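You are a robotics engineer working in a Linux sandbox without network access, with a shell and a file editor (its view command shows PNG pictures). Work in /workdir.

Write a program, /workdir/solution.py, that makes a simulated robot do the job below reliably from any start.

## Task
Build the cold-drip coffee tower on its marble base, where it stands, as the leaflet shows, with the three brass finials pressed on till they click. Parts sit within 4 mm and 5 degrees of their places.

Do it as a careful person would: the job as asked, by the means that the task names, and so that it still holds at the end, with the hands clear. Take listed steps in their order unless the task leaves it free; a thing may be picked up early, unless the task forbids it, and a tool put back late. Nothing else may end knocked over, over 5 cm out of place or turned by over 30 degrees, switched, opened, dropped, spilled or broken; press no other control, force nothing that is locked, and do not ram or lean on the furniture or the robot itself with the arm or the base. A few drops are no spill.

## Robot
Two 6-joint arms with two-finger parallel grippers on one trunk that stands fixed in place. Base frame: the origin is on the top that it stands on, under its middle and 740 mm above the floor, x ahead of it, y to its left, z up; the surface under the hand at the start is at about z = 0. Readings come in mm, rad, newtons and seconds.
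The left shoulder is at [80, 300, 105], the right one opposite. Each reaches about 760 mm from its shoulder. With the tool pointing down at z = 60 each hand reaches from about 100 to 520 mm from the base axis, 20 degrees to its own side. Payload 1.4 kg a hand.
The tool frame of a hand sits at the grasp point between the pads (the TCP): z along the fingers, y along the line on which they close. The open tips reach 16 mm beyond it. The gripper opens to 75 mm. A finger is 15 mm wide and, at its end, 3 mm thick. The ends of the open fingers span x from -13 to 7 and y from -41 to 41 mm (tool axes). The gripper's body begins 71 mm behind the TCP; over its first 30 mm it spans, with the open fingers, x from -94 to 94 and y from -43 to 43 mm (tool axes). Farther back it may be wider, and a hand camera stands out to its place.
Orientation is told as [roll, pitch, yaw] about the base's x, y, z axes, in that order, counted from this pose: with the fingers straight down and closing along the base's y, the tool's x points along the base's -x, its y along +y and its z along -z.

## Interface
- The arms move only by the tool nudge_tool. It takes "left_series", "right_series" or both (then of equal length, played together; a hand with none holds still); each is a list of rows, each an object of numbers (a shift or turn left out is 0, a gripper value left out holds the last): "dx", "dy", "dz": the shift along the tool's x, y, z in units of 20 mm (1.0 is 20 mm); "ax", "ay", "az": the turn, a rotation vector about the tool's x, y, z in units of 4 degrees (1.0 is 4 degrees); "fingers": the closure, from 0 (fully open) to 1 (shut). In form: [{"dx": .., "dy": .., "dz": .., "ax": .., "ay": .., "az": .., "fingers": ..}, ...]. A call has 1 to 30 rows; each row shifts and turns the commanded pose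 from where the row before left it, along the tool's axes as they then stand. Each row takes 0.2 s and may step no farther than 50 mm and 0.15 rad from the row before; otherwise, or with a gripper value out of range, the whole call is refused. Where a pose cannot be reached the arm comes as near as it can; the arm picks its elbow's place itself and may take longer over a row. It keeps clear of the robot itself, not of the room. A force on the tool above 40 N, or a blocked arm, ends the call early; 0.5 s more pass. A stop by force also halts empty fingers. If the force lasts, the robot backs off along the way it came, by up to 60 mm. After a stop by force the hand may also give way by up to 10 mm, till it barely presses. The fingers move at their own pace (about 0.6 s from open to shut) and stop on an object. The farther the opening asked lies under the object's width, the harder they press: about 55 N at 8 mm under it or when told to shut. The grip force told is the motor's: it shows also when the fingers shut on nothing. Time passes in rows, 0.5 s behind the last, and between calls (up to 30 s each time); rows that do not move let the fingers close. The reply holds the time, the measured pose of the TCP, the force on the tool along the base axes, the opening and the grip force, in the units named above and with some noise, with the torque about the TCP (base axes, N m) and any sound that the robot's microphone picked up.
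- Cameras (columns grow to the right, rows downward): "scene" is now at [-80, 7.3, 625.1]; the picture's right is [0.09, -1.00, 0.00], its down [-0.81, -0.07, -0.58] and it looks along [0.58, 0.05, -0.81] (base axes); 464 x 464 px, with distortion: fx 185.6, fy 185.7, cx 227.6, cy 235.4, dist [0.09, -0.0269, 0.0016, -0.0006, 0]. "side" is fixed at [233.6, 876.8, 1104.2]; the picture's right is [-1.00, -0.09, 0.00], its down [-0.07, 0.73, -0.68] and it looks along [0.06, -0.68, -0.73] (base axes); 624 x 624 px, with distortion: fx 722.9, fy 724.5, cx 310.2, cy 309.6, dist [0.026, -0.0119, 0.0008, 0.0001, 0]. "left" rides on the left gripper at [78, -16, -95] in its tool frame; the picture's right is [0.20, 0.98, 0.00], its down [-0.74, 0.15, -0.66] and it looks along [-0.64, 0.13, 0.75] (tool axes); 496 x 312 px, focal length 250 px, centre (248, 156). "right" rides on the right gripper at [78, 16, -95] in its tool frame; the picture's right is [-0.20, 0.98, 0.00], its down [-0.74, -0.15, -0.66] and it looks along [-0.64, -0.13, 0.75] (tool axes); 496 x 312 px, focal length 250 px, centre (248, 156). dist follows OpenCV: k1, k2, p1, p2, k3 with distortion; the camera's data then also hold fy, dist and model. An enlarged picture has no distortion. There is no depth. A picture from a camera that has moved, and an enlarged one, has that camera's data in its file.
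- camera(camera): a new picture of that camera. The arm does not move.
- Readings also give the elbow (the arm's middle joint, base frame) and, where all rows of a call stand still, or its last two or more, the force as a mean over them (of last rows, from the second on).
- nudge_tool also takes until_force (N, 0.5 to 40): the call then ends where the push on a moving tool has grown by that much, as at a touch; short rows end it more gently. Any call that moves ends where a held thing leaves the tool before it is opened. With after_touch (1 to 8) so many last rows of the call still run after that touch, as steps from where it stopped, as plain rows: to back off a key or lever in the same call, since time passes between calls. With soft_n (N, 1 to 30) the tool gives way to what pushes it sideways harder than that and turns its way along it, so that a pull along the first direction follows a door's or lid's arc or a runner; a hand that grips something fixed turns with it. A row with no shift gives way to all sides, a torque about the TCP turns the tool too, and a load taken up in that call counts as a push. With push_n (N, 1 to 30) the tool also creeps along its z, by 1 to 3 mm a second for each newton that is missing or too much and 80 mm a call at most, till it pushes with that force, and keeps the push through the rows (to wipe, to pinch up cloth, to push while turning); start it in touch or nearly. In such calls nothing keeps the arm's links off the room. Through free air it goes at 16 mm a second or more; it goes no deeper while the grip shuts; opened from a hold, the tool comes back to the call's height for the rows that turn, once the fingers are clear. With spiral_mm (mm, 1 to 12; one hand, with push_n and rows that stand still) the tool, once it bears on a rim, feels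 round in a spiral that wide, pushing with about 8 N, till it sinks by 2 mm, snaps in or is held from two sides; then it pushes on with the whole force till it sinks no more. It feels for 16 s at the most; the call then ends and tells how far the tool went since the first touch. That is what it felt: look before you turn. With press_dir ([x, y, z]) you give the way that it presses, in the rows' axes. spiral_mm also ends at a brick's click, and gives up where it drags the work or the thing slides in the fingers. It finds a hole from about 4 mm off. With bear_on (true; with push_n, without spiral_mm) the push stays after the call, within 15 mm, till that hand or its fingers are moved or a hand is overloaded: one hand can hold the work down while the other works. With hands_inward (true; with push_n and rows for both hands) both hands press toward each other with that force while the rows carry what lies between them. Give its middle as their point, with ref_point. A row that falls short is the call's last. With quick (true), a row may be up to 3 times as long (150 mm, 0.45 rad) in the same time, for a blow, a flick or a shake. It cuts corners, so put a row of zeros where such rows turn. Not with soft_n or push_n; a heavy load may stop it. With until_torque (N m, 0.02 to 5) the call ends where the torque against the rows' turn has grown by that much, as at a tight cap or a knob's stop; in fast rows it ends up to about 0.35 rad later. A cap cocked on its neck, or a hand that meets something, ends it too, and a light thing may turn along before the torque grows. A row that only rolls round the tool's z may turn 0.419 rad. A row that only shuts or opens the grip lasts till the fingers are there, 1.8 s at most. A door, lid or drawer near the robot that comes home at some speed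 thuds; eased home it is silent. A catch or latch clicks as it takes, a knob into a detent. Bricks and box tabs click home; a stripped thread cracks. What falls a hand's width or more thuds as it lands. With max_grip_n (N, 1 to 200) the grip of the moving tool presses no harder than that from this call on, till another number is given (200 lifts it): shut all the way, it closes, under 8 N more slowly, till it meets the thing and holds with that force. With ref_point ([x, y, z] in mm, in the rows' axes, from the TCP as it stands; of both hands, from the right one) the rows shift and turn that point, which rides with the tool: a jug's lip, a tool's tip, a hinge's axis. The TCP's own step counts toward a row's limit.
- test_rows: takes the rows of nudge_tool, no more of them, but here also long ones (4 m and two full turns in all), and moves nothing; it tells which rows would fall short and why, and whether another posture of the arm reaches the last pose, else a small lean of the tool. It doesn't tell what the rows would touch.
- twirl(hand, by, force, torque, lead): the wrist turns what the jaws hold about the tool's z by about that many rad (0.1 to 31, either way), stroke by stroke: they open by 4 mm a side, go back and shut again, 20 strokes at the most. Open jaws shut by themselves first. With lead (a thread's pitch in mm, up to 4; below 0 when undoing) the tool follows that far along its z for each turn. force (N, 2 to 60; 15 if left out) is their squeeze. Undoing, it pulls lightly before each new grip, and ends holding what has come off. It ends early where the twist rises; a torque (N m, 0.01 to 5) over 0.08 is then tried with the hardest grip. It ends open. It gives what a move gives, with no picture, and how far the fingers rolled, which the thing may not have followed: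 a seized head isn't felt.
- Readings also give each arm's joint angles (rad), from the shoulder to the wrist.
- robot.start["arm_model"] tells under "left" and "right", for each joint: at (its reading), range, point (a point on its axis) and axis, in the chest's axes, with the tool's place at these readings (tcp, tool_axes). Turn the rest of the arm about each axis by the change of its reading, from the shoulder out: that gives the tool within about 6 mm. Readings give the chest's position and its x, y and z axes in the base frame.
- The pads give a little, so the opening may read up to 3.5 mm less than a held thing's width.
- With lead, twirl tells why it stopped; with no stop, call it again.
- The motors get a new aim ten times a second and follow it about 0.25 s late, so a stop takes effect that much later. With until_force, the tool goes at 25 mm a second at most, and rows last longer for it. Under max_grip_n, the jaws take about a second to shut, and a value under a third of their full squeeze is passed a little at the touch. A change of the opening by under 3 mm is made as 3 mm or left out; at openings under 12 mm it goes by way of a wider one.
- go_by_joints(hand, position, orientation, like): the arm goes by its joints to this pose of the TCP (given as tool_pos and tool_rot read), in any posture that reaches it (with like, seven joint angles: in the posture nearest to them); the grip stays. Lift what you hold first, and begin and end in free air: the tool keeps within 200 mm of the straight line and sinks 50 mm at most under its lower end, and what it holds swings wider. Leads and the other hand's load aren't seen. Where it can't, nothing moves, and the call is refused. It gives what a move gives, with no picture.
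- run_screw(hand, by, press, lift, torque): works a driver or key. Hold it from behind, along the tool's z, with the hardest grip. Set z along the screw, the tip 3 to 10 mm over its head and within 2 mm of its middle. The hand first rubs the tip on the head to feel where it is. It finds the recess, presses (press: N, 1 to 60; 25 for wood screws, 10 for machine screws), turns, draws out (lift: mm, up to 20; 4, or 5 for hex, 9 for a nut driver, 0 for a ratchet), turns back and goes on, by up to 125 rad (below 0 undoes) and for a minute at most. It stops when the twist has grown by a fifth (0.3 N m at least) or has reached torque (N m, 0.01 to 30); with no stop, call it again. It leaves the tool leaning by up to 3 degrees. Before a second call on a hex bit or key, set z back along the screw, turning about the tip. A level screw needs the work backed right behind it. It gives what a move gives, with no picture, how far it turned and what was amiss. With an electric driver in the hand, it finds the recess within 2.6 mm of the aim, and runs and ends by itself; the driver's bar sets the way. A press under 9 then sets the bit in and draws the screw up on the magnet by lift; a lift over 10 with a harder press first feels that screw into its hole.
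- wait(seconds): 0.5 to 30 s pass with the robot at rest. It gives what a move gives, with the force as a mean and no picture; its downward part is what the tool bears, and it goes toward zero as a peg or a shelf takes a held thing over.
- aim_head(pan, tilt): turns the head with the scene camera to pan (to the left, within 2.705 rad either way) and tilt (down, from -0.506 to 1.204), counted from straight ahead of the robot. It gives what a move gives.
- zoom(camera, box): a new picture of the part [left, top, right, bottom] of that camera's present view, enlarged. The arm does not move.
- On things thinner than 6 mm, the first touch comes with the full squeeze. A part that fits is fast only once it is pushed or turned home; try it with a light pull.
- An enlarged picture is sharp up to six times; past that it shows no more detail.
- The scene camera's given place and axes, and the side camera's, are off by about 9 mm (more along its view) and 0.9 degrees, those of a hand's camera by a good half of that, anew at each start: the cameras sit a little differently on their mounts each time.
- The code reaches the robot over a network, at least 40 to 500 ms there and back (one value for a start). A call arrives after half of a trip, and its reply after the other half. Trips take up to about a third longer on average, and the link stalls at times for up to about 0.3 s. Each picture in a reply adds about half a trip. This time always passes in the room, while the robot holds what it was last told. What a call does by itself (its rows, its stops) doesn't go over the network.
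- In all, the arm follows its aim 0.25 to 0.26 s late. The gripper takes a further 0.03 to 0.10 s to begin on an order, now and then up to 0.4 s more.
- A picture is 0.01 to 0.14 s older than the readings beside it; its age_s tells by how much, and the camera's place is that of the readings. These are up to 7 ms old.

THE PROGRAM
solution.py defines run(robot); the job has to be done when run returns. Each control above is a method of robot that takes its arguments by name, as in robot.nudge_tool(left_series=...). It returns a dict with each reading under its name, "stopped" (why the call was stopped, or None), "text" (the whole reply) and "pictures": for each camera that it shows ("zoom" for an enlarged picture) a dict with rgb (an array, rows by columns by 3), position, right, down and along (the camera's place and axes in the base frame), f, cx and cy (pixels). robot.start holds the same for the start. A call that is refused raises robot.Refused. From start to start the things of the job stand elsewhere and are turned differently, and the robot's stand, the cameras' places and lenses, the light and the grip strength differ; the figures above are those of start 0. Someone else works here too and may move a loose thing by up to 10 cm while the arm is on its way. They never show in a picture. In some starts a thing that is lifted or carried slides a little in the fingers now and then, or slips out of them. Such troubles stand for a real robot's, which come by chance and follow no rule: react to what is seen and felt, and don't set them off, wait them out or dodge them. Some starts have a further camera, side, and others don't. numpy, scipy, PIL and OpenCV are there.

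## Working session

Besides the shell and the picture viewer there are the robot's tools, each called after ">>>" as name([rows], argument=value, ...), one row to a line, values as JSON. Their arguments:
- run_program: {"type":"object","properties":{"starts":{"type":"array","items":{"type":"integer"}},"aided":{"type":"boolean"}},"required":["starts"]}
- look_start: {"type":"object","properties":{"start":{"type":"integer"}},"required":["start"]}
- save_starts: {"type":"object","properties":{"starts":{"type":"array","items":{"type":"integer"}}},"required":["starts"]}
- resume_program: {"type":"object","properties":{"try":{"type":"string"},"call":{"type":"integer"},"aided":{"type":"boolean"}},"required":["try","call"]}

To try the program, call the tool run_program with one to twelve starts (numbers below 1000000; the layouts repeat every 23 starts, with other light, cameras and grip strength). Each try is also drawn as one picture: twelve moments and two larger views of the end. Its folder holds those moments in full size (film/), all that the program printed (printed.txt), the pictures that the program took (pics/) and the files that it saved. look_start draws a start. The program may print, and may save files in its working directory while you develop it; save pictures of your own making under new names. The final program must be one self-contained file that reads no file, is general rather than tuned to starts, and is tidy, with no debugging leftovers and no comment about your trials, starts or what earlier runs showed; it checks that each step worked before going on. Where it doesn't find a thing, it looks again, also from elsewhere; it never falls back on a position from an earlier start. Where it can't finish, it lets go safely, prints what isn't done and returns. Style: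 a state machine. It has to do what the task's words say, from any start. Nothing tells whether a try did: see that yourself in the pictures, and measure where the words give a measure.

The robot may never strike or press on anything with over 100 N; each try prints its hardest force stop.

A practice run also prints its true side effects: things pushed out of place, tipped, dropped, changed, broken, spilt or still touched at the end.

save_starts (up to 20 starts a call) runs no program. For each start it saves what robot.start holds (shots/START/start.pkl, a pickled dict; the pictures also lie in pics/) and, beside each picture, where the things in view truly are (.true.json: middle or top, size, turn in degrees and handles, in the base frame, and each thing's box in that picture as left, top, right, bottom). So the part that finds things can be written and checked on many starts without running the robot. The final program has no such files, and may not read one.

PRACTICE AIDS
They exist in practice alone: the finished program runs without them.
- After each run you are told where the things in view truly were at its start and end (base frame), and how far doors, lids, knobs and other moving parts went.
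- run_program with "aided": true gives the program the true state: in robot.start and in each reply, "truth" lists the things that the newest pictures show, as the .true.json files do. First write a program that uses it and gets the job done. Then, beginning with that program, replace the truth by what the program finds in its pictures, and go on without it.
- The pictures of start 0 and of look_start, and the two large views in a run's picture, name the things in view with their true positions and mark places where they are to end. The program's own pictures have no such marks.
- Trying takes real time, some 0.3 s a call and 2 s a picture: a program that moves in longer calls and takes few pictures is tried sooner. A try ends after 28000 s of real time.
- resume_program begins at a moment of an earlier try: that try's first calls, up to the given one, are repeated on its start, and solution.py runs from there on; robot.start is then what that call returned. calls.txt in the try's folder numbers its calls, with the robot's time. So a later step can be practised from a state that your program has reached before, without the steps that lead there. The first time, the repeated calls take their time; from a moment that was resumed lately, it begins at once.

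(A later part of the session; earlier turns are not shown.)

```bash
cd /workdir && cat src/c_arm.py src/d_view.py
```

```text
# -------------------------------------------------------------------------------------------------------- arms

SHOULDER_OUT, SHOULDER_UP, UPPER_ARM, FOREARM, FOREARM_BEND, WRIST_LINK = 20, 105, 264, 252.24, 0.2402, 74
TOOL_OFFSET = np.array([44, 0, 166.3])
JOINT_LOW = np.array([-1.9, -1.536, 0.3, -1.536, -1.536, -2.059])
JOINT_HIGH = np.array([1.9, 2.059, 3.054, 1.536, 1.536, 2.059])
JOINT_STIFFNESS = np.array([80, 80, 80, 10, 10, 10]) * 1000
SAG_RANGE = np.array([(-6, -6, -4, -2.5, -2.5, -2), (6, 6, 16, 2.5, 2.5, 2)]) * np.repeat([1, DEG], 3)
FULL_OPENING = 75

FINGER_SPHERES = np.array([
    (5, 14, 2), (-5, 14, 2), (4.5, 8, 2.5), (-9, 8, 2.5), (4, 1, 3), (-5, 1, 3), (-14, 1, 3), (3, -8, 4), (-10, -8, 4),
    (-22, -8, 4), (2, -18, 6), (-14, -18, 6), (-29, -18, 6), (0, -31, 9), (-20, -31, 9), (-38, -31, 9), (-2, -46, 13),
    (-28, -46, 13), (-52, -46, 11), (-4, -61, 15), (-35, -61, 15), (-64, -61, 13), (-88, -63, 12)], float)
PALM_SPHERES = np.array([(x, y, -81, 14) for x in (-89, -68, -47, -26, -5) for y in (-32, -11, 11, 32)]
                        + [(-44, 0, z, 35) for z in (-112, -140, -170)], float)
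FINGER_EDGE = np.array([(6.9, 27.2, -58), (7, 7.7, -10.5), (7, 2.95, 16), (7, 0.1, 16), (-6.1, 0.1, 16),
                        (-48.9, 2, -34.1)])
FINGER_PLANES = np.array([(1, 0, 0, 7.7), (0, 0, 1, 17), (0, 0, -1, 71), (-0.751, 0, 0.66, 17.5),
                          (-0.34, 0, 0.94, 22), (0, -1, -0.04, -0.2), (0, 1, 0.33, 9.5)])
PALM_PLANES = np.array([(1, 0, 0, 9), (-1, 0, 0, 104), (0, 1, 0, 47), (0, -1, 0, 47), (0, 0, 1, -52), (0, 0, -1, 92)])


def chain(q):
    """Shoulder, elbow, wrist, the wrist link's frame and the tool's pose, seen from the arm's foot."""
    swivel = turn(2, q[..., 0])

    def link(length, pitch):
        return length * (np.sin(pitch)[..., None] * swivel[..., 0] + np.cos(pitch)[..., None] * UP)

    pitch = q[..., 1:4].sum(-1)
    shoulder = SHOULDER_OUT * swivel[..., 0] + SHOULDER_UP * UP
    elbow = shoulder + link(UPPER_ARM, q[..., 1])
    wrist = elbow + link(FOREARM, q[..., 1] + q[..., 2] - FOREARM_BEND)
    knuckle = pose(wrist + link(WRIST_LINK, pitch), swivel @ turn(1, pitch))
    tool = knuckle @ pose(R=turn(0, q[..., 4]) @ turn(2, q[..., 5])) @ pose(TOOL_OFFSET)
    return shoulder, elbow, wrist, knuckle, tool


def unchain(T):
    """The joint angles for tool poses seen from the arm's foot; beyond reach the elbow is out of its range."""
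    x, y, z = np.moveaxis(T[..., :3, 3] - T[..., :3, :3] @ TOOL_OFFSET, -1, 0)
    swivel = np.arctan2(y, x)
    R = turn(2, -swivel) @ T[..., :3, :3]
    pitch = (np.arctan2(R[..., 0, 2], R[..., 2, 2]) + math.pi / 2) % (2 * math.pi) - math.pi / 2
    out = np.hypot(x, y) - SHOULDER_OUT - WRIST_LINK * np.sin(pitch)
    up = z - SHOULDER_UP - WRIST_LINK * np.cos(pitch)
    fold = np.arccos(np.clip((out ** 2 + up ** 2 - UPPER_ARM ** 2 - FOREARM ** 2) / (2 * UPPER_ARM * FOREARM), -1, 1))
    lean = np.arctan2(out, up) - np.arctan2(FOREARM * np.sin(fold), UPPER_ARM + FOREARM * np.cos(fold))
    return np.stack([swivel, lean, fold + FOREARM_BEND, pitch - lean - fold - FOREARM_BEND,
                     -np.arcsin(np.clip(R[..., 1, 2], -1, 1)), np.arctan2(R[..., 1, 0], R[..., 1, 1])], -1)


def slack(q):
    """How far joint angles keep from the nearest limit; an arm near full stretch counts as near a limit."""
    room = np.minimum(q - JOINT_LOW, JOINT_HIGH - q)
    return np.minimum(room.min(-1), 0.4 * (q[..., 2] - 0.45))


def weight_torques(q):
    """The torque (N m) of the arm's own weight about the shoulder, the elbow and the wrist's first two joints."""
    shoulder, elbow, wrist, knuckle, tool = chain(q)
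    masses = [(1.2, (shoulder + elbow) / 2), (0.9, (elbow + wrist) / 2), (0.45, along(knuckle, -15)),
              (0.9, knuckle[..., :3, 3] + 54 * tool[..., :3, 2])]
    joints = [(shoulder, 1), (elbow, 1), (wrist, 1), (knuckle[..., :3, 3], 0)]
    return np.stack([sum(np.sum(np.cross(centre - pivot, -9.81e-3 * mass * UP) * knuckle[..., :3, axis], -1)
                         for mass, centre in masses[i:]) for i, (pivot, axis) in enumerate(joints)], -1)


def inside_hull(planes, eye, points):
    """Whether the lines from the eye to the points cut the convex solid with normal . x <= offset for all planes."""
    room = planes[:, 3] - planes[:, :3] @ eye
    rate = (points - eye) @ planes[:, :3].T
    with np.errstate(divide='ignore', invalid='ignore'):
        t = room / rate
    return np.where(rate < 0, t, 0).max(1, initial=0) < np.where(rate >= 0, t, 1).min(1, initial=1)


class Arm:
    """One arm: its readings, and the errors that turn them into its true pose.

    The errors are the twist of its mount, the offsets of its joints, their give under the arm's weight and
    the play at the wrist, which changes with every move.
    """
    MOUNT, OFFSETS, GIVE, PLAY = slice(0, 6), slice(6, 12), slice(12, 16), slice(16, 22)
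    USUAL_ERRORS = np.r_[0, 0, 0, 0, -0.8 * DEG, 0, np.zeros(6), np.array([0.05, 0.1, 0.2, 1]) * DEG, np.zeros(6)]
    ERROR_SIZES = np.r_[10, 4, 3, np.array([0.4, 0.5, 0.3, 0.5, 0.5, 0.5, 3, 3, 3, 0.05, 0.1, 0.25, 0.7]) * DEG,
                        0.6, 0.6, 0.6, np.full(3, 0.18 * DEG)]

    def __init__(self, side):
        self.side = side
        self.sign = sign = 1 if side == 'left' else -1
        self.foot = pose((60, 300 * sign, 0))
        self.errors = self.USUAL_ERRORS.copy()
        axes = [(0.203 * sign, 0.9792, 0), (-0.7386, 0.1532 * sign, -0.6565), (-0.6428, 0.1332 * sign, 0.7543)]
        self.camera_mount = pose((78, -16 * sign, -95), Rotation.from_matrix(np.transpose(axes)).as_matrix())
        stick = np.linspace((-10, 0, -121, 11), (62, -13 * sign, -110, 11), 5)
        self.bulk = np.vstack([PALM_SPHERES, stick, (81, -16 * sign, -105, 21)])
        self.q = self.command = None
        self.opening, self.sag = FULL_OPENING, np.zeros(6)
        self.slots = self.camera = self.fingers = self.held = self.colour_cast = None

    def read(self, reply):
        turned = Rotation.from_euler('xyz', reply[f'{self.side}_tool_rot']).as_matrix()
        self.q = unchain(inverse(self.foot) @ pose(reply[f'{self.side}_tool_pos'], turned @ DOWNWARD))
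        self.opening = reply[f'{self.side}_finger_gap']
        self.force = np.array(reply.get(f'{self.side}_mean force', reply[f'{self.side}_ft_force']), float)  #dbg

    def nominal(self, q):
        return self.foot @ chain(q)[-1]

    def displaced(self, q, x):
        """The joint angles, within their ranges, that twist the tool by x from its pose at q."""
        T = twist(self.nominal(np.clip(q, JOINT_LOW, JOINT_HIGH)), x)
        return np.clip(unchain(inverse(self.foot) @ T), JOINT_LOW + 0.004, JOINT_HIGH - 0.004)

    def learn_sag(self, q, share):
        """Adds to the sag, a twist of the tool, a share of how far the arm has stayed off these joint angles."""
        self.sag = np.clip(self.sag + share * between(self.nominal(self.q), self.nominal(q)), *SAG_RANGE)

    def bends(self, q, errors):
        give = errors[..., self.GIVE] * weight_torques(q)
        return errors[..., self.OFFSETS] + np.pad(give, [(0, 0)] * (give.ndim - 1) + [(1, 1)])

    def frames(self, q, errors=None):
        """The arm's true mount and, seen from it, its chain at these readings."""
        errors = self.errors if errors is None else errors
        return twist(self.foot, errors[..., self.MOUNT]), chain(q + self.bends(q, errors))

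    def tool(self, q=None, errors=None):
        """The true pose of the tool at these readings."""
        errors = self.errors if errors is None else errors
        mount, links = self.frames(self.q if q is None else q, errors)
        return twist(mount @ links[-1] @ pose(-TOOL_OFFSET), errors[..., self.PLAY]) @ pose(TOOL_OFFSET)

    def joints(self, T):
        """The readings at which the tool truly has these poses."""
        T = twist(T @ pose(-TOOL_OFFSET), -self.errors[self.PLAY]) @ pose(TOOL_OFFSET)
        true = unchain(inverse(twist(self.foot, self.errors[self.MOUNT])) @ T)
        return true - self.bends(true - self.errors[self.OFFSETS], self.errors)

    def lead_per_newton(self, q):
        """How far the command has to run ahead of the soft joints for the tool to push straight down with 1 N."""
        heights = self.nominal(q[..., None, :] + 1e-4 * np.eye(7, 6))[..., 2, 3]
        return (heights[..., 6:] - heights[..., :6]) / 1e-4 / JOINT_STIFFNESS

    def sensitivity(self):
        """The twist of the tool for each of the errors: 6 x 22."""
        nudges = np.diag(self.ERROR_SIZES * 1e-3)
        return between(self.tool(), self.tool(errors=self.errors + nudges)).T / (self.ERROR_SIZES * 1e-3)

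    def hand_spheres(self, opening):
        """Spheres (x, y, z, radius) in the tool's frame that fill the hand and its camera."""
        x, z, radius = FINGER_SPHERES.T
        y = opening / 2 + 0.03 * (16 - z) + radius
        return np.vstack([np.c_[x, y, z, radius], np.c_[x, -y, z, radius], self.bulk])

    def link_spheres(self, q):
        """Centres and radii of spheres that fill the wrist, the forearm and, the last six, the upper arm."""
        mount, (shoulder, elbow, wrist, knuckle, _) = self.frames(q)
        s = np.linspace(0, 1, 6)[:, None]
        links = [a[..., None, :] * (1 - s) + b[..., None, :] * s for a, b in ((wrist, elbow), (elbow, shoulder))]
        motors = apply(knuckle, np.array([(-62, 0, -14), (0, 0, -35)], float))
        return apply(mount, np.concatenate([motors] + links, -2)), np.r_[50, 42, np.full(6, 46), np.full(6, 40)]

    def hides(self, eye, points, own):
        """Which points the arm hides from the eye; own tells that the eye is the arm's own camera."""
        tool = self.tool()
        local_eye, local = apply(inverse(tool), eye[None])[0], apply(inverse(tool), points)
        hidden = inside_hull(PALM_PLANES, local_eye, local)
        for mirror in ([1, 1, 1], [1, -1, 1]):
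            shift = [0, self.opening / 2, 0]
            hidden |= inside_hull(FINGER_PLANES, local_eye * mirror - shift, local * mirror - shift)
        if not own:
            centres, radii = self.link_spheres(self.q)
            centres, radii = np.vstack([centres, apply(tool, self.bulk[:, :3])]) - eye, np.r_[radii, self.bulk[:, 3]]
            rays = points - eye
            nearest = np.clip(rays @ centres.T / np.sum(rays * rays, 1)[:, None], 0, 1)
            hidden |= (norm(nearest[..., None] * rays[:, None] - centres) < radii).any(1)
        return hidden


def finger_kind(opening):
    edge = FINGER_EDGE + [0, opening / 2, 0]
    return Kind('fingers', [Wire(edge), Wire(edge * [1, -1, 1])])


# ---------------------------------------------------------------------------------------------------- pictures

OPPONENT_COLOURS = np.array([[0.33, 0.34, 0.33], [0.7, 0, -0.7], [-0.5, 1, -0.5]], np.float32)
FINE_SHIFTS = np.transpose(grid(*[np.linspace(-1.5, 1.5, 3)] * 3))
FINE_SPINS = np.arange(-60, 60, 2) * DEG


class View:
    """One picture of a hand camera, with the readings that go with it."""

    def __init__(self, arm, other, readings, picture):
        self.arm, self.readings, self.picture, self.pose = arm, readings, picture, arm.camera.pose
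        self.own_arm, self.other_arm = copy(arm), copy(other)
        self.image = cv2.GaussianBlur(picture['rgb'].astype(np.float32), (0, 0), 0.7) @ OPPONENT_COLOURS.T
        self.size = np.array(self.image.shape[1::-1])
        self.focal, self.centre = picture['f'], np.array([picture['cx'], picture['cy']]) - 0.5
        self.grain = max(0.6, float(np.median(norm(self.image[:, 2:] - self.image[:, :-2]))) / 2)
        self.maps = {}

    @property
    def eye(self):
        return self.pose[:3, 3]

    def project(self, points):
        """Pixels and depths of points."""
        local = (points - self.eye) @ self.pose[:3, :3]
        return self.centre + self.focal * local[..., :2] / np.maximum(local[..., 2:], 1), local[..., 2]

    def rays(self, pixels):
        return np.c_[(pixels - self.centre) / self.focal, np.ones(len(pixels))] @ self.pose[:3, :3].T

    def frames(self, points, border=3):
        pixels, depth = self.project(points)
        return (depth > 15) & (pixels > border).all(-1) & (pixels < self.size - 1 - border).all(-1)

    def flow(self, points):
        """Pixels moved for each mm that the points move: n x 2 x 3."""
        axes, (pixels, depth) = self.pose[:3, :3].T, self.project(points)
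        return (self.focal * axes[:2] - (pixels - self.centre)[:, :, None] * axes[2]) / depth[:, None, None]

    def peaks(self, pixels, normals, reach):
        """The offsets and strengths of the edges that cross the lines along the normals."""
        steps = np.arange(-reach - 2, reach + 3)
        lines = pixels[:, None] + steps[:, None] * normals[:, None]
        aside = (normals[:, ::-1] * [1, -1])[:, None]
        colours = np.mean([cv2.remap(self.image, (lines + k * aside).astype(np.float32), None, cv2.INTER_LINEAR,
                                     borderMode=cv2.BORDER_REPLICATE) for k in (-2, -0.7, 0.7, 2)], 0)
        slope = norm(colours[:, 2:] - colours[:, :-2]) / 2
        before, here, after = slope[:, :-2], slope[:, 1:-1], slope[:, 2:]
        top = (here > before) & (here >= after)
        offsets = steps[2:-2] + np.where(top, (before - after) / np.minimum(2 * (before - 2 * here + after), -1e-6), 0)
        return offsets, top * here ** 4 / (here ** 4 + (1.8 * self.grain) ** 4) * np.minimum(here / 20, 1) ** 0.4

    def edge_maps(self, blur):
        """For eight directions, how much more edge there is at each pixel than round about it, in per cent."""
        if not self.maps:
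            dx, dy = (cv2.Sobel(self.image, cv2.CV_32F, k, 1 - k, scale=1 / 8) for k in (1, 0))
            slopes = [norm(math.cos(a) * dx + math.sin(a) * dy) for a in np.arange(8) * math.pi / 8]
            edges = np.array([np.maximum(slopes[k] - 1.5 * slopes[k - 4], 0) ** 2 for k in range(8)])
            self.maps[0] = np.uint8(100 * edges / (edges + (1.8 * self.grain) ** 2))
        if blur not in self.maps:
            maps = [cv2.GaussianBlur(np.float32(edge), (0, 0), blur) for edge in self.maps[0]]
            maps = [edge - cv2.blur(edge, (8 * blur + 7,) * 2) for edge in maps]
            self.maps[blur] = np.pad(np.int8(np.rint(maps)), ((0, 0), (1, 1), (1, 1)))
        return self.maps[blur]

    def lookup(self, maps, layers, pixels):
        """Values of maps that have an empty border, which stands for all that is outside the picture."""
        x, y = np.moveaxis(np.clip(pixels + 1.5, 0, self.size + 1).astype(np.int32), -1, 0)
        return maps[layers, y, x].astype(np.float32)


def power_of_two(blur):
    return int(2 ** np.clip(round(math.log2(blur)), 0, 3))


def direction_layers(normals):
    return np.rint(np.arctan2(normals[..., 1], normals[..., 0]) * 8 / math.pi).astype(int) % 8


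class Outline:
    """The edge points that a thing of this kind and pose shows in a view, and how they move with its twist."""

    def __init__(self, view, kind, T, hidden, pitch=5):
        local_eye = apply(inverse(T), view.eye[None])[0]
        rows = kind.edges(local_eye, pitch / view.focal)
        rows = rows[view.frames(apply(T, rows[:, :3]))]
        rows = rows[~kind.hides(local_eye, rows[:, :3])]
        rows = rows[~hidden(apply(T, rows[:, :3]))]
        self.view, self.points = view, apply(T, rows[:, :3])
        self.pixels, depth = view.project(self.points)
        self.scale = view.focal / depth
        flow = view.flow(self.points)
        tangents = unit(np.einsum('nij,nj->ni', flow, rows[:, 3:] @ T[:3, :3].T))
        self.normals = tangents[:, ::-1] * [-1, 1]
        self.drift = flow @ motion(self.points, T[:3, 3])
        self.jacobian = np.einsum('ni,nij->nj', self.normals, self.drift)

    def __len__(self):
        return len(self.points)

    def doubt(self, covariance):
        """How many pixels the edges may be off."""
        return math.sqrt(np.mean(np.sum(self.jacobian @ covariance * self.jacobian, 1)))

    def search(self, covariance):
        """The twist, among those that the covariance allows, that lays the outline best on the picture's edges."""
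        root, doubt = np.linalg.cholesky(covariance), self.doubt(covariance)
        some = slice(0, None, 1 + len(self) // 300)
        layers, count = direction_layers(self.normals[some]), int(np.clip(200 * doubt, 1500, 5000))
        best, width = np.zeros((1, 6)), 1.4
        while width * doubt > 1.5:
            blur = power_of_two(width * doubt / 6)
            tries = best[CHANCE.integers(len(best), size=count)] + width * CHANCE.standard_normal((count, 6))
            tries[:len(best)] = best
            pixels = self.pixels[some] + np.tensordot(tries @ root.T, self.drift[some], (1, 2))
            score = self.view.lookup(self.view.edge_maps(blur), layers, pixels).mean(1)
            best = tries[np.argsort(np.sum(tries ** 2, 1) * 0.004 * score.max() - score)[:count // 75]]
            width *= 0.45
        return root @ best[0]

    def equations(self, peaks, step, looseness):
        """Information matrix and vector for the twist, and the edges' support, when the outline moves by step."""
        offsets, strengths = peaks
        noise = np.hypot(0.8, 0.15 * self.scale)
        misses = (offsets - (self.jacobian @ step)[:, None]) / (looseness * noise)[:, None]
        near = strengths * np.exp(-0.5 * misses ** 2)
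        total = near.sum(1)
        found, belief = np.sum(near * offsets, 1) / np.maximum(total, 1e-9), total / (total + 0.12)
        weighted = self.jacobian.T * (belief / noise ** 2 * min(1, 60 / len(self)))
        return weighted @ self.jacobian, weighted @ found, belief.mean()

    def peaks(self, looseness):
        reach = int(3 * looseness * math.hypot(0.8, 0.15 * self.scale.max())) + 1
        return self.view.peaks(self.pixels, self.normals, reach)


def edge_match(sights, kind, T, shifts, blur):
    """How well a thing's edges lie on those of the views, blurred by so many mm, for each of the shifts."""
    total, count = np.zeros(len(shifts)), 30
    for view, hidden in sights:
        outline = Outline(view, kind, T, hidden, 6)
        maps = view.edge_maps(power_of_two(blur * view.focal / norm(view.eye - T[:3, 3])))
        pixels = outline.pixels + np.tensordot(shifts, outline.drift[..., :3], (1, 2))
        total += view.lookup(maps, direction_layers(outline.normals), pixels).sum(1)
        count += len(outline)
    return total / count


@dataclass
class Fit:
    """The twist that lays a thing on its edges in pictures, as information about that twist."""
    step: np.ndarray
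    information: np.ndarray
    evidence: np.ndarray
    support: float
    count: int


def fit_edges(sights, kind, T, covariance, step):
    """Fits a thing's pose to its edges. sights pairs each view with a test for hidden points; None if too few show."""
    prior = np.linalg.inv(covariance)
    for looseness in (2.5, 1.6, 1, 1):
        outlines = [Outline(view, kind, twist(T, step), hidden) for view, hidden in sights]
        outlines = [outline for outline in outlines if len(outline) > 11]
        if not outlines:
            return None
        peaks, extra = [outline.peaks(looseness) for outline in outlines], np.zeros(6)
        counts = [len(outline) for outline in outlines]
        for _ in range(3):
            matrices, vectors, supports = zip(*(o.equations(p, extra, looseness) for o, p in zip(outlines, peaks)))
            information, evidence = sum(matrices), sum(vectors)
            extra = np.linalg.solve(information + prior, evidence - prior @ step)
        evidence = evidence + information @ step
        step = step + extra
    return Fit(step, information, evidence, np.average(supports, weights=counts), sum(counts))
```

```bash
cd /workdir && cat src/e_world.py src/g_paths.py
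```

```text
# ------------------------------------------------------------------------------------------------- world model

class Body:
    """A thing with a pose: in the base frame, or in the tool's frame while an arm holds it.

    sure tells that it has been seen closely enough to know which way it lies.
    """

    def __init__(self, kind, local, slots):
        self.kind, self.local, self.slots, self.holder = kind, local, slots, None
        self.sure = True

    @property
    def pose(self):
        return self.holder.tool() @ self.local if self.holder else self.local

    @property
    def middle(self):
        return along(self.pose, self.kind.height / 2)


class World:
    """A Kalman filter over the errors of both arms and the poses of all things."""
    MODEL_ERROR = spread(0.15, 0.1 * DEG)
    SCENE_ERROR = spread(1, 0.3 * DEG)
    LEAST_SUPPORT = 0.6

    def __init__(self, reply):
        self.arms, self.things, self.bodies = [Arm('left'), Arm('right')], [], []
        self.covariance = np.zeros((0, 0))
        self.base = self.mat = None
        self.readings, self.uncharted = reply, []
        for arm in self.arms:
            arm.read(reply)
            arm.slots = self.new_slots(np.diag(arm.ERROR_SIZES ** 2))
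            arm.camera = self.new_body(None, arm.camera_mount, spread(7, 0.45 * DEG), holder=arm)
            arm.fingers = self.new_body(None, pose(), spread(0.01, 1e-5), holder=arm)

    def new_slots(self, covariance):
        self.covariance = block_diag(self.covariance, covariance)
        return np.arange(len(self.covariance) - len(covariance), len(self.covariance))

    def new_body(self, kind, T, covariance, **ties):
        body = Body(kind, T, self.new_slots(covariance))
        self.bodies.append(body)
        self.put(body, T, covariance, **ties)
        return body

    def add(self, kind, T, covariance, anchor=None):
        self.things.append(self.new_body(kind, T, covariance, anchor=anchor))
        return self.things[-1]

    def put(self, body, T, covariance, holder=None, anchor=None):
        """Gives a body a new pose, known that well in its holder's frame, from its anchor or else on its own."""
        tie = np.zeros((6, len(self.covariance)))
        if anchor:
            tie = transfer(anchor.pose[:3, 3], T[:3, 3]) @ self.sensitivity(anchor)
        body.local, body.holder = T, holder
        shared = tie @ self.covariance
        self.covariance[body.slots], self.covariance[:, body.slots] = shared, shared.T
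        self.covariance[np.ix_(body.slots, body.slots)] = shared @ tie.T + covariance

    def lose(self, thing):
        """Gives up a thing that is not where it was; it may be anywhere in a box round that place."""
        self.things.remove(thing)
        top = MAT_TOP + max(thing.kind.height, thing.kind.radius)
        self.uncharted.append(thing.middle * [1, 1, 0] + np.array([(-130, -130, -top), (130, 130, top)]))

    def loosen(self, body, covariance):
        """Doubts a body's pose by a covariance in the base frame's axes."""
        axes = self.sensitivity(body)[:, body.slots]
        self.covariance[np.ix_(body.slots, body.slots)] += axes.T @ covariance @ axes

    def strain(self, arm):
        """Allows for a touch, which bends the arm and may shift what it holds."""
        play = arm.slots[arm.PLAY]
        self.covariance[play, play] += (2 * arm.ERROR_SIZES[arm.PLAY]) ** 2
        if arm.held:
            self.loosen(arm.held, spread(0.5, 0.7 * DEG))

    def other(self, arm):
        return self.arms[arm is self.arms[0]]

    def read(self, reply):
        """Takes in new readings; as far as an arm has moved, its play is no longer known."""
        self.readings = reply
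        for arm in self.arms:
            before = arm.q
            arm.read(reply)
            kept = math.exp(-max(norm(arm.q - before) - 0.004, 0) / 0.15)
            play = arm.slots[arm.PLAY]
            arm.errors[arm.PLAY] *= kept
            self.covariance[play] *= kept
            self.covariance[:, play] *= kept
            self.covariance[play, play] += (1 - kept ** 2) * arm.ERROR_SIZES[arm.PLAY] ** 2

    def sensitivity(self, body):
        """The twist of a body in the base frame for each of the filter's unknowns."""
        matrix = np.zeros((6, len(self.covariance)))
        matrix[:, body.slots] = np.eye(6)
        if body.holder:
            tool = body.holder.tool()
            matrix[:, body.slots] = block_diag(tool[:3, :3], tool[:3, :3])
            matrix[:, body.holder.slots] = transfer(tool[:3, 3], body.pose[:3, 3]) @ body.holder.sensitivity()
        return matrix

    def relative(self, body, observer):
        """The same for the twist of a body as another body sees it."""
        return self.sensitivity(body) - transfer(observer.pose[:3, 3], body.pose[:3, 3]) @ self.sensitivity(observer)

    def doubt(self, body, observer):
        """How far the foot of a body may be off sideways, as another body sees it."""
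        matrix = self.relative(body, observer)[:2]
        return math.sqrt(np.linalg.eigvalsh(matrix @ self.covariance @ matrix.T).max())

    def correct(self, matrix, fit, error):
        """The filter's update for a fit of matrix @ unknowns, which has this error beyond its noise."""
        damping = np.linalg.inv(np.eye(6) + fit.information @ error)
        information, shared = damping @ fit.information, self.covariance @ matrix.T
        gain = shared @ np.linalg.inv(np.eye(6) + information @ matrix @ shared)
        change = gain @ damping @ fit.evidence
        self.covariance -= gain @ information @ shared.T
        self.covariance = (self.covariance + self.covariance.T) / 2
        for arm in self.arms:
            arm.errors += change[arm.slots]
        for body in self.bodies:
            body.local = twist(body.local, change[body.slots])

    def hidden_test(self, view, spared=()):
        """A function that tells which points the arms and the things, but for the spared ones, hide in this view."""
        hiders = [Placed(thing.kind, thing.pose) for thing in self.things if thing not in spared]

        def hidden(points):
            result = view.other_arm.hides(view.eye, points, own=False)
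            if view.arm.fingers not in spared:
                result |= view.own_arm.hides(view.eye, points, own=True)
            for hider in hiders:
                result |= hider.hides(view.eye, points)
            return result
        return hidden

    def fit(self, view, kind, T, spared, covariance, least=12):
        """Searches a view for a shape near a pose and fits it there; None where less than least edge points show."""
        hidden = self.hidden_test(view, spared)
        outline = Outline(view, kind, T, hidden)
        if len(outline) < least:
            return None
        return fit_edges([(view, hidden)], kind, T, covariance, outline.search(covariance))

    def measure(self, view, body, leeway=None):
        """Corrects the filter by a body's edges. Returns their support, or None where too little of it shows.

        If the body isn't where it should be, it is sought as far off as the covariance leeway allows.
        """
        view.pose = view.arm.camera.pose
        matrix = self.relative(body, view.arm.camera)
        covariance = matrix @ self.covariance @ matrix.T + self.MODEL_ERROR
        fit = self.fit(view, body.kind, body.pose, [body], covariance)
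        if fit and leeway is not None:
            wide = self.fit(view, body.kind, body.pose, [body], covariance + leeway)
            if wide and wide.support > max(fit.support + 0.1, self.LEAST_SUPPORT):
                dbg('   WIDE', body.kind.name, round(fit.support, 2), round(wide.support, 2), wide.step[:3].round(1), (wide.step[3:] / DEG).round(1))  #dbg
                self.loosen(body, leeway)
                fit = wide
        if fit and fit.support >= self.LEAST_SUPPORT:
            self.correct(matrix, fit, self.MODEL_ERROR)
            view.pose = view.arm.camera.pose
            if body.kind is SHELF and leeway is not None and not body.holder:
                self.respin(view, body)
        return fit and fit.support

    def respin(self, view, shelf):
        """Turns a shelf if its small holes, which count for little in its outline, clearly show elsewhere."""
        sights, spins = [(view, self.hidden_test(view))], pose(R=turn(2, FINE_SPINS))
        matches = np.array([edge_match(sights, SHELF_HOLES, T, np.zeros((1, 3)), 1)[0] for T in shelf.pose @ spins])
        best = np.argmax(matches)
        if abs(FINE_SPINS[best]) > 3 * DEG and matches[best] > max(7, 2.5 * np.roll(matches, -best)[4:-3].max()):
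            dbg('   RESPIN', FINE_SPINS[best] / DEG, matches[best])  #dbg
            shelf.local = shelf.local @ spins[best]
            self.loosen(shelf, spread(0.5, 3 * DEG))
            self.measure(view, shelf)

    def measure_fingers(self, view):
        """Tells the camera's place on the hand from the outline of the fingers, and whether that has worked."""
        view.arm.fingers.kind = finger_kind(view.arm.opening)
        matrix = self.relative(view.arm.fingers, view.arm.camera)
        covariance = matrix @ self.covariance @ matrix.T + self.MODEL_ERROR
        for _ in range(12):
            fit = self.fit(view, view.arm.fingers.kind, view.arm.tool(), [view.arm.fingers], covariance)
            if fit and fit.support > 0.75:
                self.correct(matrix, fit, self.MODEL_ERROR)
                return True
        return False

    def lock(self, view):
        """Corrects the arm by the whole scene; where that is farther off than expected, its errors are doubted anew."""
        arm, origin = view.arm, self.base.pose
        view.pose = arm.camera.pose
        still = [thing for thing in self.things if not thing.holder]
        scene = Kind('scene', [Placed(thing.kind, inverse(origin) @ thing.pose) for thing in still])
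        matrix, anew = self.relative(self.base, arm.camera), np.diag(np.square(0.4 * arm.ERROR_SIZES))
        covariance = matrix @ self.covariance @ matrix.T + self.SCENE_ERROR
        fit = self.fit(view, scene, origin, still, covariance, 60)
        if fit and fit.support < self.LEAST_SUPPORT:
            tie = matrix[:, arm.slots]
            wide = self.fit(view, scene, origin, still, covariance + tie @ anew @ tie.T, 150)
            if wide and wide.support > max(fit.support + 0.12, 0.55):
                self.covariance[np.ix_(arm.slots, arm.slots)] += anew
                fit = wide
                dbg('   RELOCK', wide.support, wide.step)  #dbg
        if fit and fit.support > 0.52:
            self.correct(matrix, fit, self.SCENE_ERROR)
        view.pose = arm.camera.pose
        view.locked = fit and round(fit.support, 2)  #dbg

    def observe(self, view, things, leeway=None):
        """Measures things in one view, those that fill most of it first. Returns the support for each that shows.

        leeway tells for some of them how far they may have been displaced.
        """
        self.lock(view)
        sizes = {thing: len(Outline(view, thing.kind, thing.pose, self.hidden_test(view, [thing]), 10))
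                 for thing in things}
        order = sorted((thing for thing in things if sizes[thing] > 5), key=sizes.get, reverse=True)
        supports = {thing: self.measure(view, thing, (leeway or {}).get(thing)) for thing in order}
        return {thing: support for thing, support in supports.items() if support is not None}

    def revisit(self, views):
        """Yields earlier views with the arms as they then stood."""
        now = self.readings
        for view in views:
            self.read(view.readings)
            yield view
            view.maps.clear()
        self.read(now)


# --------------------------------------------------------------------------------------------- keeping clear

FAR = 60
WAY_MARGINS = (18, 18, 18, 18, 18, 16, 14, 12, 10, 9)
SELF_MARGIN = 12
DEAD_ZONE = 92
JOINT_LEVERS = np.array([500, 450, 400, 250, 220, 130])
LIFTING = np.array([0, -2.2, 0.6, 0, 0, 0]) / 1000
# Boxes (least and greatest x, y, z) as seen from the mat: table, mat, wall, leaflet and the two bins.
ROOM = np.array([[(-2000, -2000, -500), (2000, 2000, -MAT_TOP)],
                 [(-146, -372, -50), (124, 372, 0)],
                 [(275, -2000, -50), (2000, 2000, 2000)],
                 [(35, -900, -50), (300, -388, 330)],
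                 [(-600, -1000, -50), (50, -595, 140)],
                 [(-600, 680, -50), (50, 1100, 140)]], float)
# Boxes in the base frame: where parts may stand until they are found, and the room until the mat is.
PARTS_ANYWHERE = np.array([(200, -2000, -500), (2000, 2000, 155)], float)
ROOM_ANYWHERE = np.array([[(610, -2000, 0), (2000, 2000, 2000)], [(420, -2000, 0), (2000, -300, 330)]], float)
CAMERA_POLE = np.array([[0, 60, 0, 700, -10, 0]], float)
ARM_FOOT = np.array([[0, 52, 0, 120, 0, 0]], float)
REST = unchain(pose((250, 0, 270), turn(1, -33 * DEG) @ DOWNWARD))


def travel(a, b):
    """Roughly how far the hand moves between two sets of joint angles."""
    return norm((a - b) * JOINT_LEVERS)


def tube_rows(T, tubes):
    """Rows of centre, axis, middle radius, half wall, half height and rounding."""
    inner, outer, bottom, top, x, y = tubes.T
    middle = np.where(inner > 0, (inner + outer) / 2, 0)
    return np.c_[apply(T, np.c_[x, y, (bottom + top) / 2]), np.tile(T[:3, 2], (len(x), 1)),
                 middle, outer - middle, (top - bottom) / 2, 0 * x]


def tube_distances(points, rows):
    offsets = [points[:, k, None] - rows[:, k] for k in range(3)]
    height = sum(offset * rows[:, 3 + k] for k, offset in enumerate(offsets))
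    radius = np.sqrt(np.maximum(sum(offset * offset for offset in offsets) - height * height, 0))
    a, b = np.abs(radius - rows[:, 6]) - rows[:, 7], np.abs(height) - rows[:, 8]
    return np.hypot(np.maximum(a, 0), np.maximum(b, 0)) + np.minimum(np.maximum(a, b), 0) - rows[:, 9]


class Obstacles:
    """All that one arm has to keep clear of.

    moved gives things other poses than their own, or None to leave them out; parked has the other arm at its rest;
    wary counts in the places where things that have not been found may be.
    """

    def __init__(self, world, arm, moved=None, parked=False, wary=True):
        self.arm = arm
        poses = {thing: thing.pose for thing in world.things if thing.holder is not arm} | (moved or {})
        rows = [tube_rows(T, thing.kind.tubes) for thing, T in poses.items() if T is not None]
        other = world.other(arm)
        q, hand = REST if parked else other.q, other.hand_spheres(other.opening)[::2]
        centres, radii = other.link_spheres(q)
        centres, radii = np.vstack([centres, apply(other.tool(q), hand[:, :3])]), np.r_[radii, hand[:, 3] + 10]
        rows += [tube_rows(pose(), CAMERA_POLE), tube_rows(other.foot, ARM_FOOT),
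                 np.c_[centres, np.zeros((len(radii), 6)), radii]]
        self.rows = np.vstack(rows).astype(np.float32)
        self.rooms = [(inverse(world.mat.pose), ROOM) if world.mat else (pose(), ROOM_ANYWHERE)]
        self.rooms += [(pose(), box[None]) for box in world.uncharted if wary]

    def distance(self, points):
        """From points (... x n x 3) to the nearest obstacle; exact up to FAR."""
        shape, points = points.shape[:-1], points.reshape(-1, 3)
        result = np.full(len(points), 2.0 * FAR, np.float32)
        for site, boxes in self.rooms:
            local = apply(site, points).astype(np.float32)
            for low, high in boxes.astype(np.float32):
                if (np.maximum(low - local.max(0), local.min(0) - high) < 2 * FAR).all():
                    beyond = np.maximum(low - local, local - high)
                    result = np.minimum(result, norm(np.maximum(beyond, 0)) + np.minimum(beyond.max(1), 0))
        for start in range(0, len(points), 1000):
            some = points[start:start + 1000].astype(np.float32)
            near = tube_distances(some.mean(0)[None], self.rows)[0] < norm(some - some.mean(0)).max() + FAR
            nearest = tube_distances(some, self.rows[near]).min(1, initial=2 * FAR)
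            result[start:start + 1000] = np.minimum(result[start:start + 1000], nearest)
        return result.reshape(shape)

    def clearance(self, q, opening, load=None):
        """The gap that the arm keeps at each row of joint angles; load holds spheres in the tool's frame."""
        return np.min(self.gaps(q, opening, load), 0)

    def gaps(self, q, opening, load=None, wariness=0):
        """The same for the fingers and for all the rest, which also keeps wariness more off the arm and its axis."""
        spheres = self.arm.hand_spheres(opening)
        spheres = spheres if load is None else np.vstack([spheres, load])
        points = apply(self.arm.tool(q), spheres[:, :3])
        centres, radii = self.arm.link_spheres(q)
        gaps = self.distance(np.concatenate([points, centres], 1)) - np.r_[spheres[:, 3], radii]
        foot = tube_distances(points.reshape(-1, 3), tube_rows(self.arm.foot, ARM_FOOT)).reshape(len(q), -1)
        upper_arm = np.min([norm(points - centres[:, k, None]) for k in range(-6, 0)], 0) - radii[-1]
        itself = np.c_[np.minimum(foot, upper_arm) - spheres[:, 3], norm(chain(q)[3][:, :2, 3]) - DEAD_ZONE]
        fingers, rest = np.split(gaps, [2 * len(FINGER_SPHERES)], 1)
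        return fingers.min(1, initial=FAR), np.c_[rest, itself - wariness].min(1, initial=FAR)


def line(a, b):
    """Joint angles from a to b, some 8 mm apart."""
    return np.linspace(a, b, 2 + int(travel(a, b) / 8))


def shortest_way(nodes, is_free):
    """The legs of the shortest way from the first of these postures to the second over the others, or None."""
    costs, tested = travel(nodes[:, None], nodes) + 40, set()
    while (before := dijkstra(costs, indices=1, return_predecessors=True)[1])[0] >= 0:
        way = [0]
        while way[-1] != 1:
            way.append(before[way[-1]])
        legs = {(i, j): line(nodes[i], nodes[j]) for i, j in zip(way, way[1:])}
        for (i, j), leg in legs.items():
            if (i, j) not in tested and not is_free(leg).all():
                costs[i, j] = costs[j, i] = 0
                break
            tested.add((i, j))
        else:
            return list(legs.values())
    return None


def route(clearance, start, goal):
    """Joint angles of a free way from start to goal, or None.

    The way keeps a margin off all things, less near an end that has less room. It leads over random postures
    between the ends and the drawn-in arm; for as long as none is free, others are drawn and the margin shrinks.
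    """
    nodes = ends = np.array([start, goal])
    room, hubs = clearance(ends), np.vstack([ends, np.c_[ends[:, 0], [REST[1:]] * 2]])
    for margin in WAY_MARGINS:
        def is_free(q):
            near_ends = room - 0.15 * np.abs(room) - 0.5 + 0.12 * travel(q[:, None], ends)
            return clearance(q) >= np.minimum(near_ends.min(1), margin)

        if legs := shortest_way(nodes, is_free):
            return np.vstack([leg[1:] for leg in legs])
        a, b = CHANCE.choice(ends, 120), CHANCE.choice(hubs, 120)
        scatter = CHANCE.choice([25, 60, 120], (120, 1)) * (CHANCE.standard_normal((120, 6)) / JOINT_LEVERS + LIFTING)
        drawn = np.clip(a + CHANCE.random((120, 1)) ** 2 * (b - a) + scatter, JOINT_LOW + 0.06, JOINT_HIGH - 0.06)
        nodes = np.vstack([hubs, drawn[(slack(drawn) > 0.03) & is_free(drawn)][:20]])
    return None


def viewpoint(world, arm, target, size, distance, elevation, unlike=(), moved=None):
    """Joint angles from which the arm's camera sees a ball of this size well, or None.

    The view is to be near the given distance and elevation and from another side than the points in unlike.
    The ball shows clear of the fingers, and off to one side only where that is much better.
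    """
    far, high, around, roll, aside = grid(distance * np.array([0.75, 1, 1.3, 1.7]), np.arange(5, 80, 10) * DEG,
                                          np.arange(0, 360, 15) * DEG, np.arange(-90, 91, 30) * DEG, [0, -0.4, 0.4])
    R = turn(2, around) @ turn(1, high + math.pi / 2) @ turn(2, roll + math.pi / 2)
    eyes = target - far[:, None] * R[..., 2]
    q = arm.joints(pose(eyes, R @ turn(1, aside) @ turn(0, -0.3 - 0.25 * np.abs(aside))) @ inverse(arm.camera.local))
    costs = (1.5 * np.abs(np.log(far / distance)) + 1.2 * np.abs(high - elevation) + 2.5 * np.abs(aside)
             + travel(q, arm.q) / 1500)
    for point in unlike:
        costs += 2 * np.maximum(0.9 - angle_between(eyes - target, point - target), 0)
    able = np.flatnonzero(slack(q) >= 0.06)
    able = able[np.argsort(costs[able])]
    obstacles, screens = Obstacles(world, arm), Obstacles(world, arm, moved, wary=False)
    least, best = np.inf, None
    for first in range(0, len(able), 150):
        some = able[first:first + 150]
        if costs[some[0]] > least:
            break
        room = obstacles.clearance(q[some], FULL_OPENING)
        aims = target + 0.35 * size * R[some, None, :, 0] * np.linspace(-1, 1, 5)[:, None]
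        rays = unit(eyes[some, None] - aims)[:, :, None] * np.arange(0.6 * size + 8, 240, 11)[:, None]
        blocked = screens.distance(aims[:, :, None] + rays).min(2) < 1
        totals = np.where(room > 22, costs[some] + np.maximum(40 - room, 0) / 30 + 2.5 * blocked.mean(1), np.inf)
        if totals.min() < least:
            least, best = totals.min(), q[some[np.argmin(totals)]]
    return best
```

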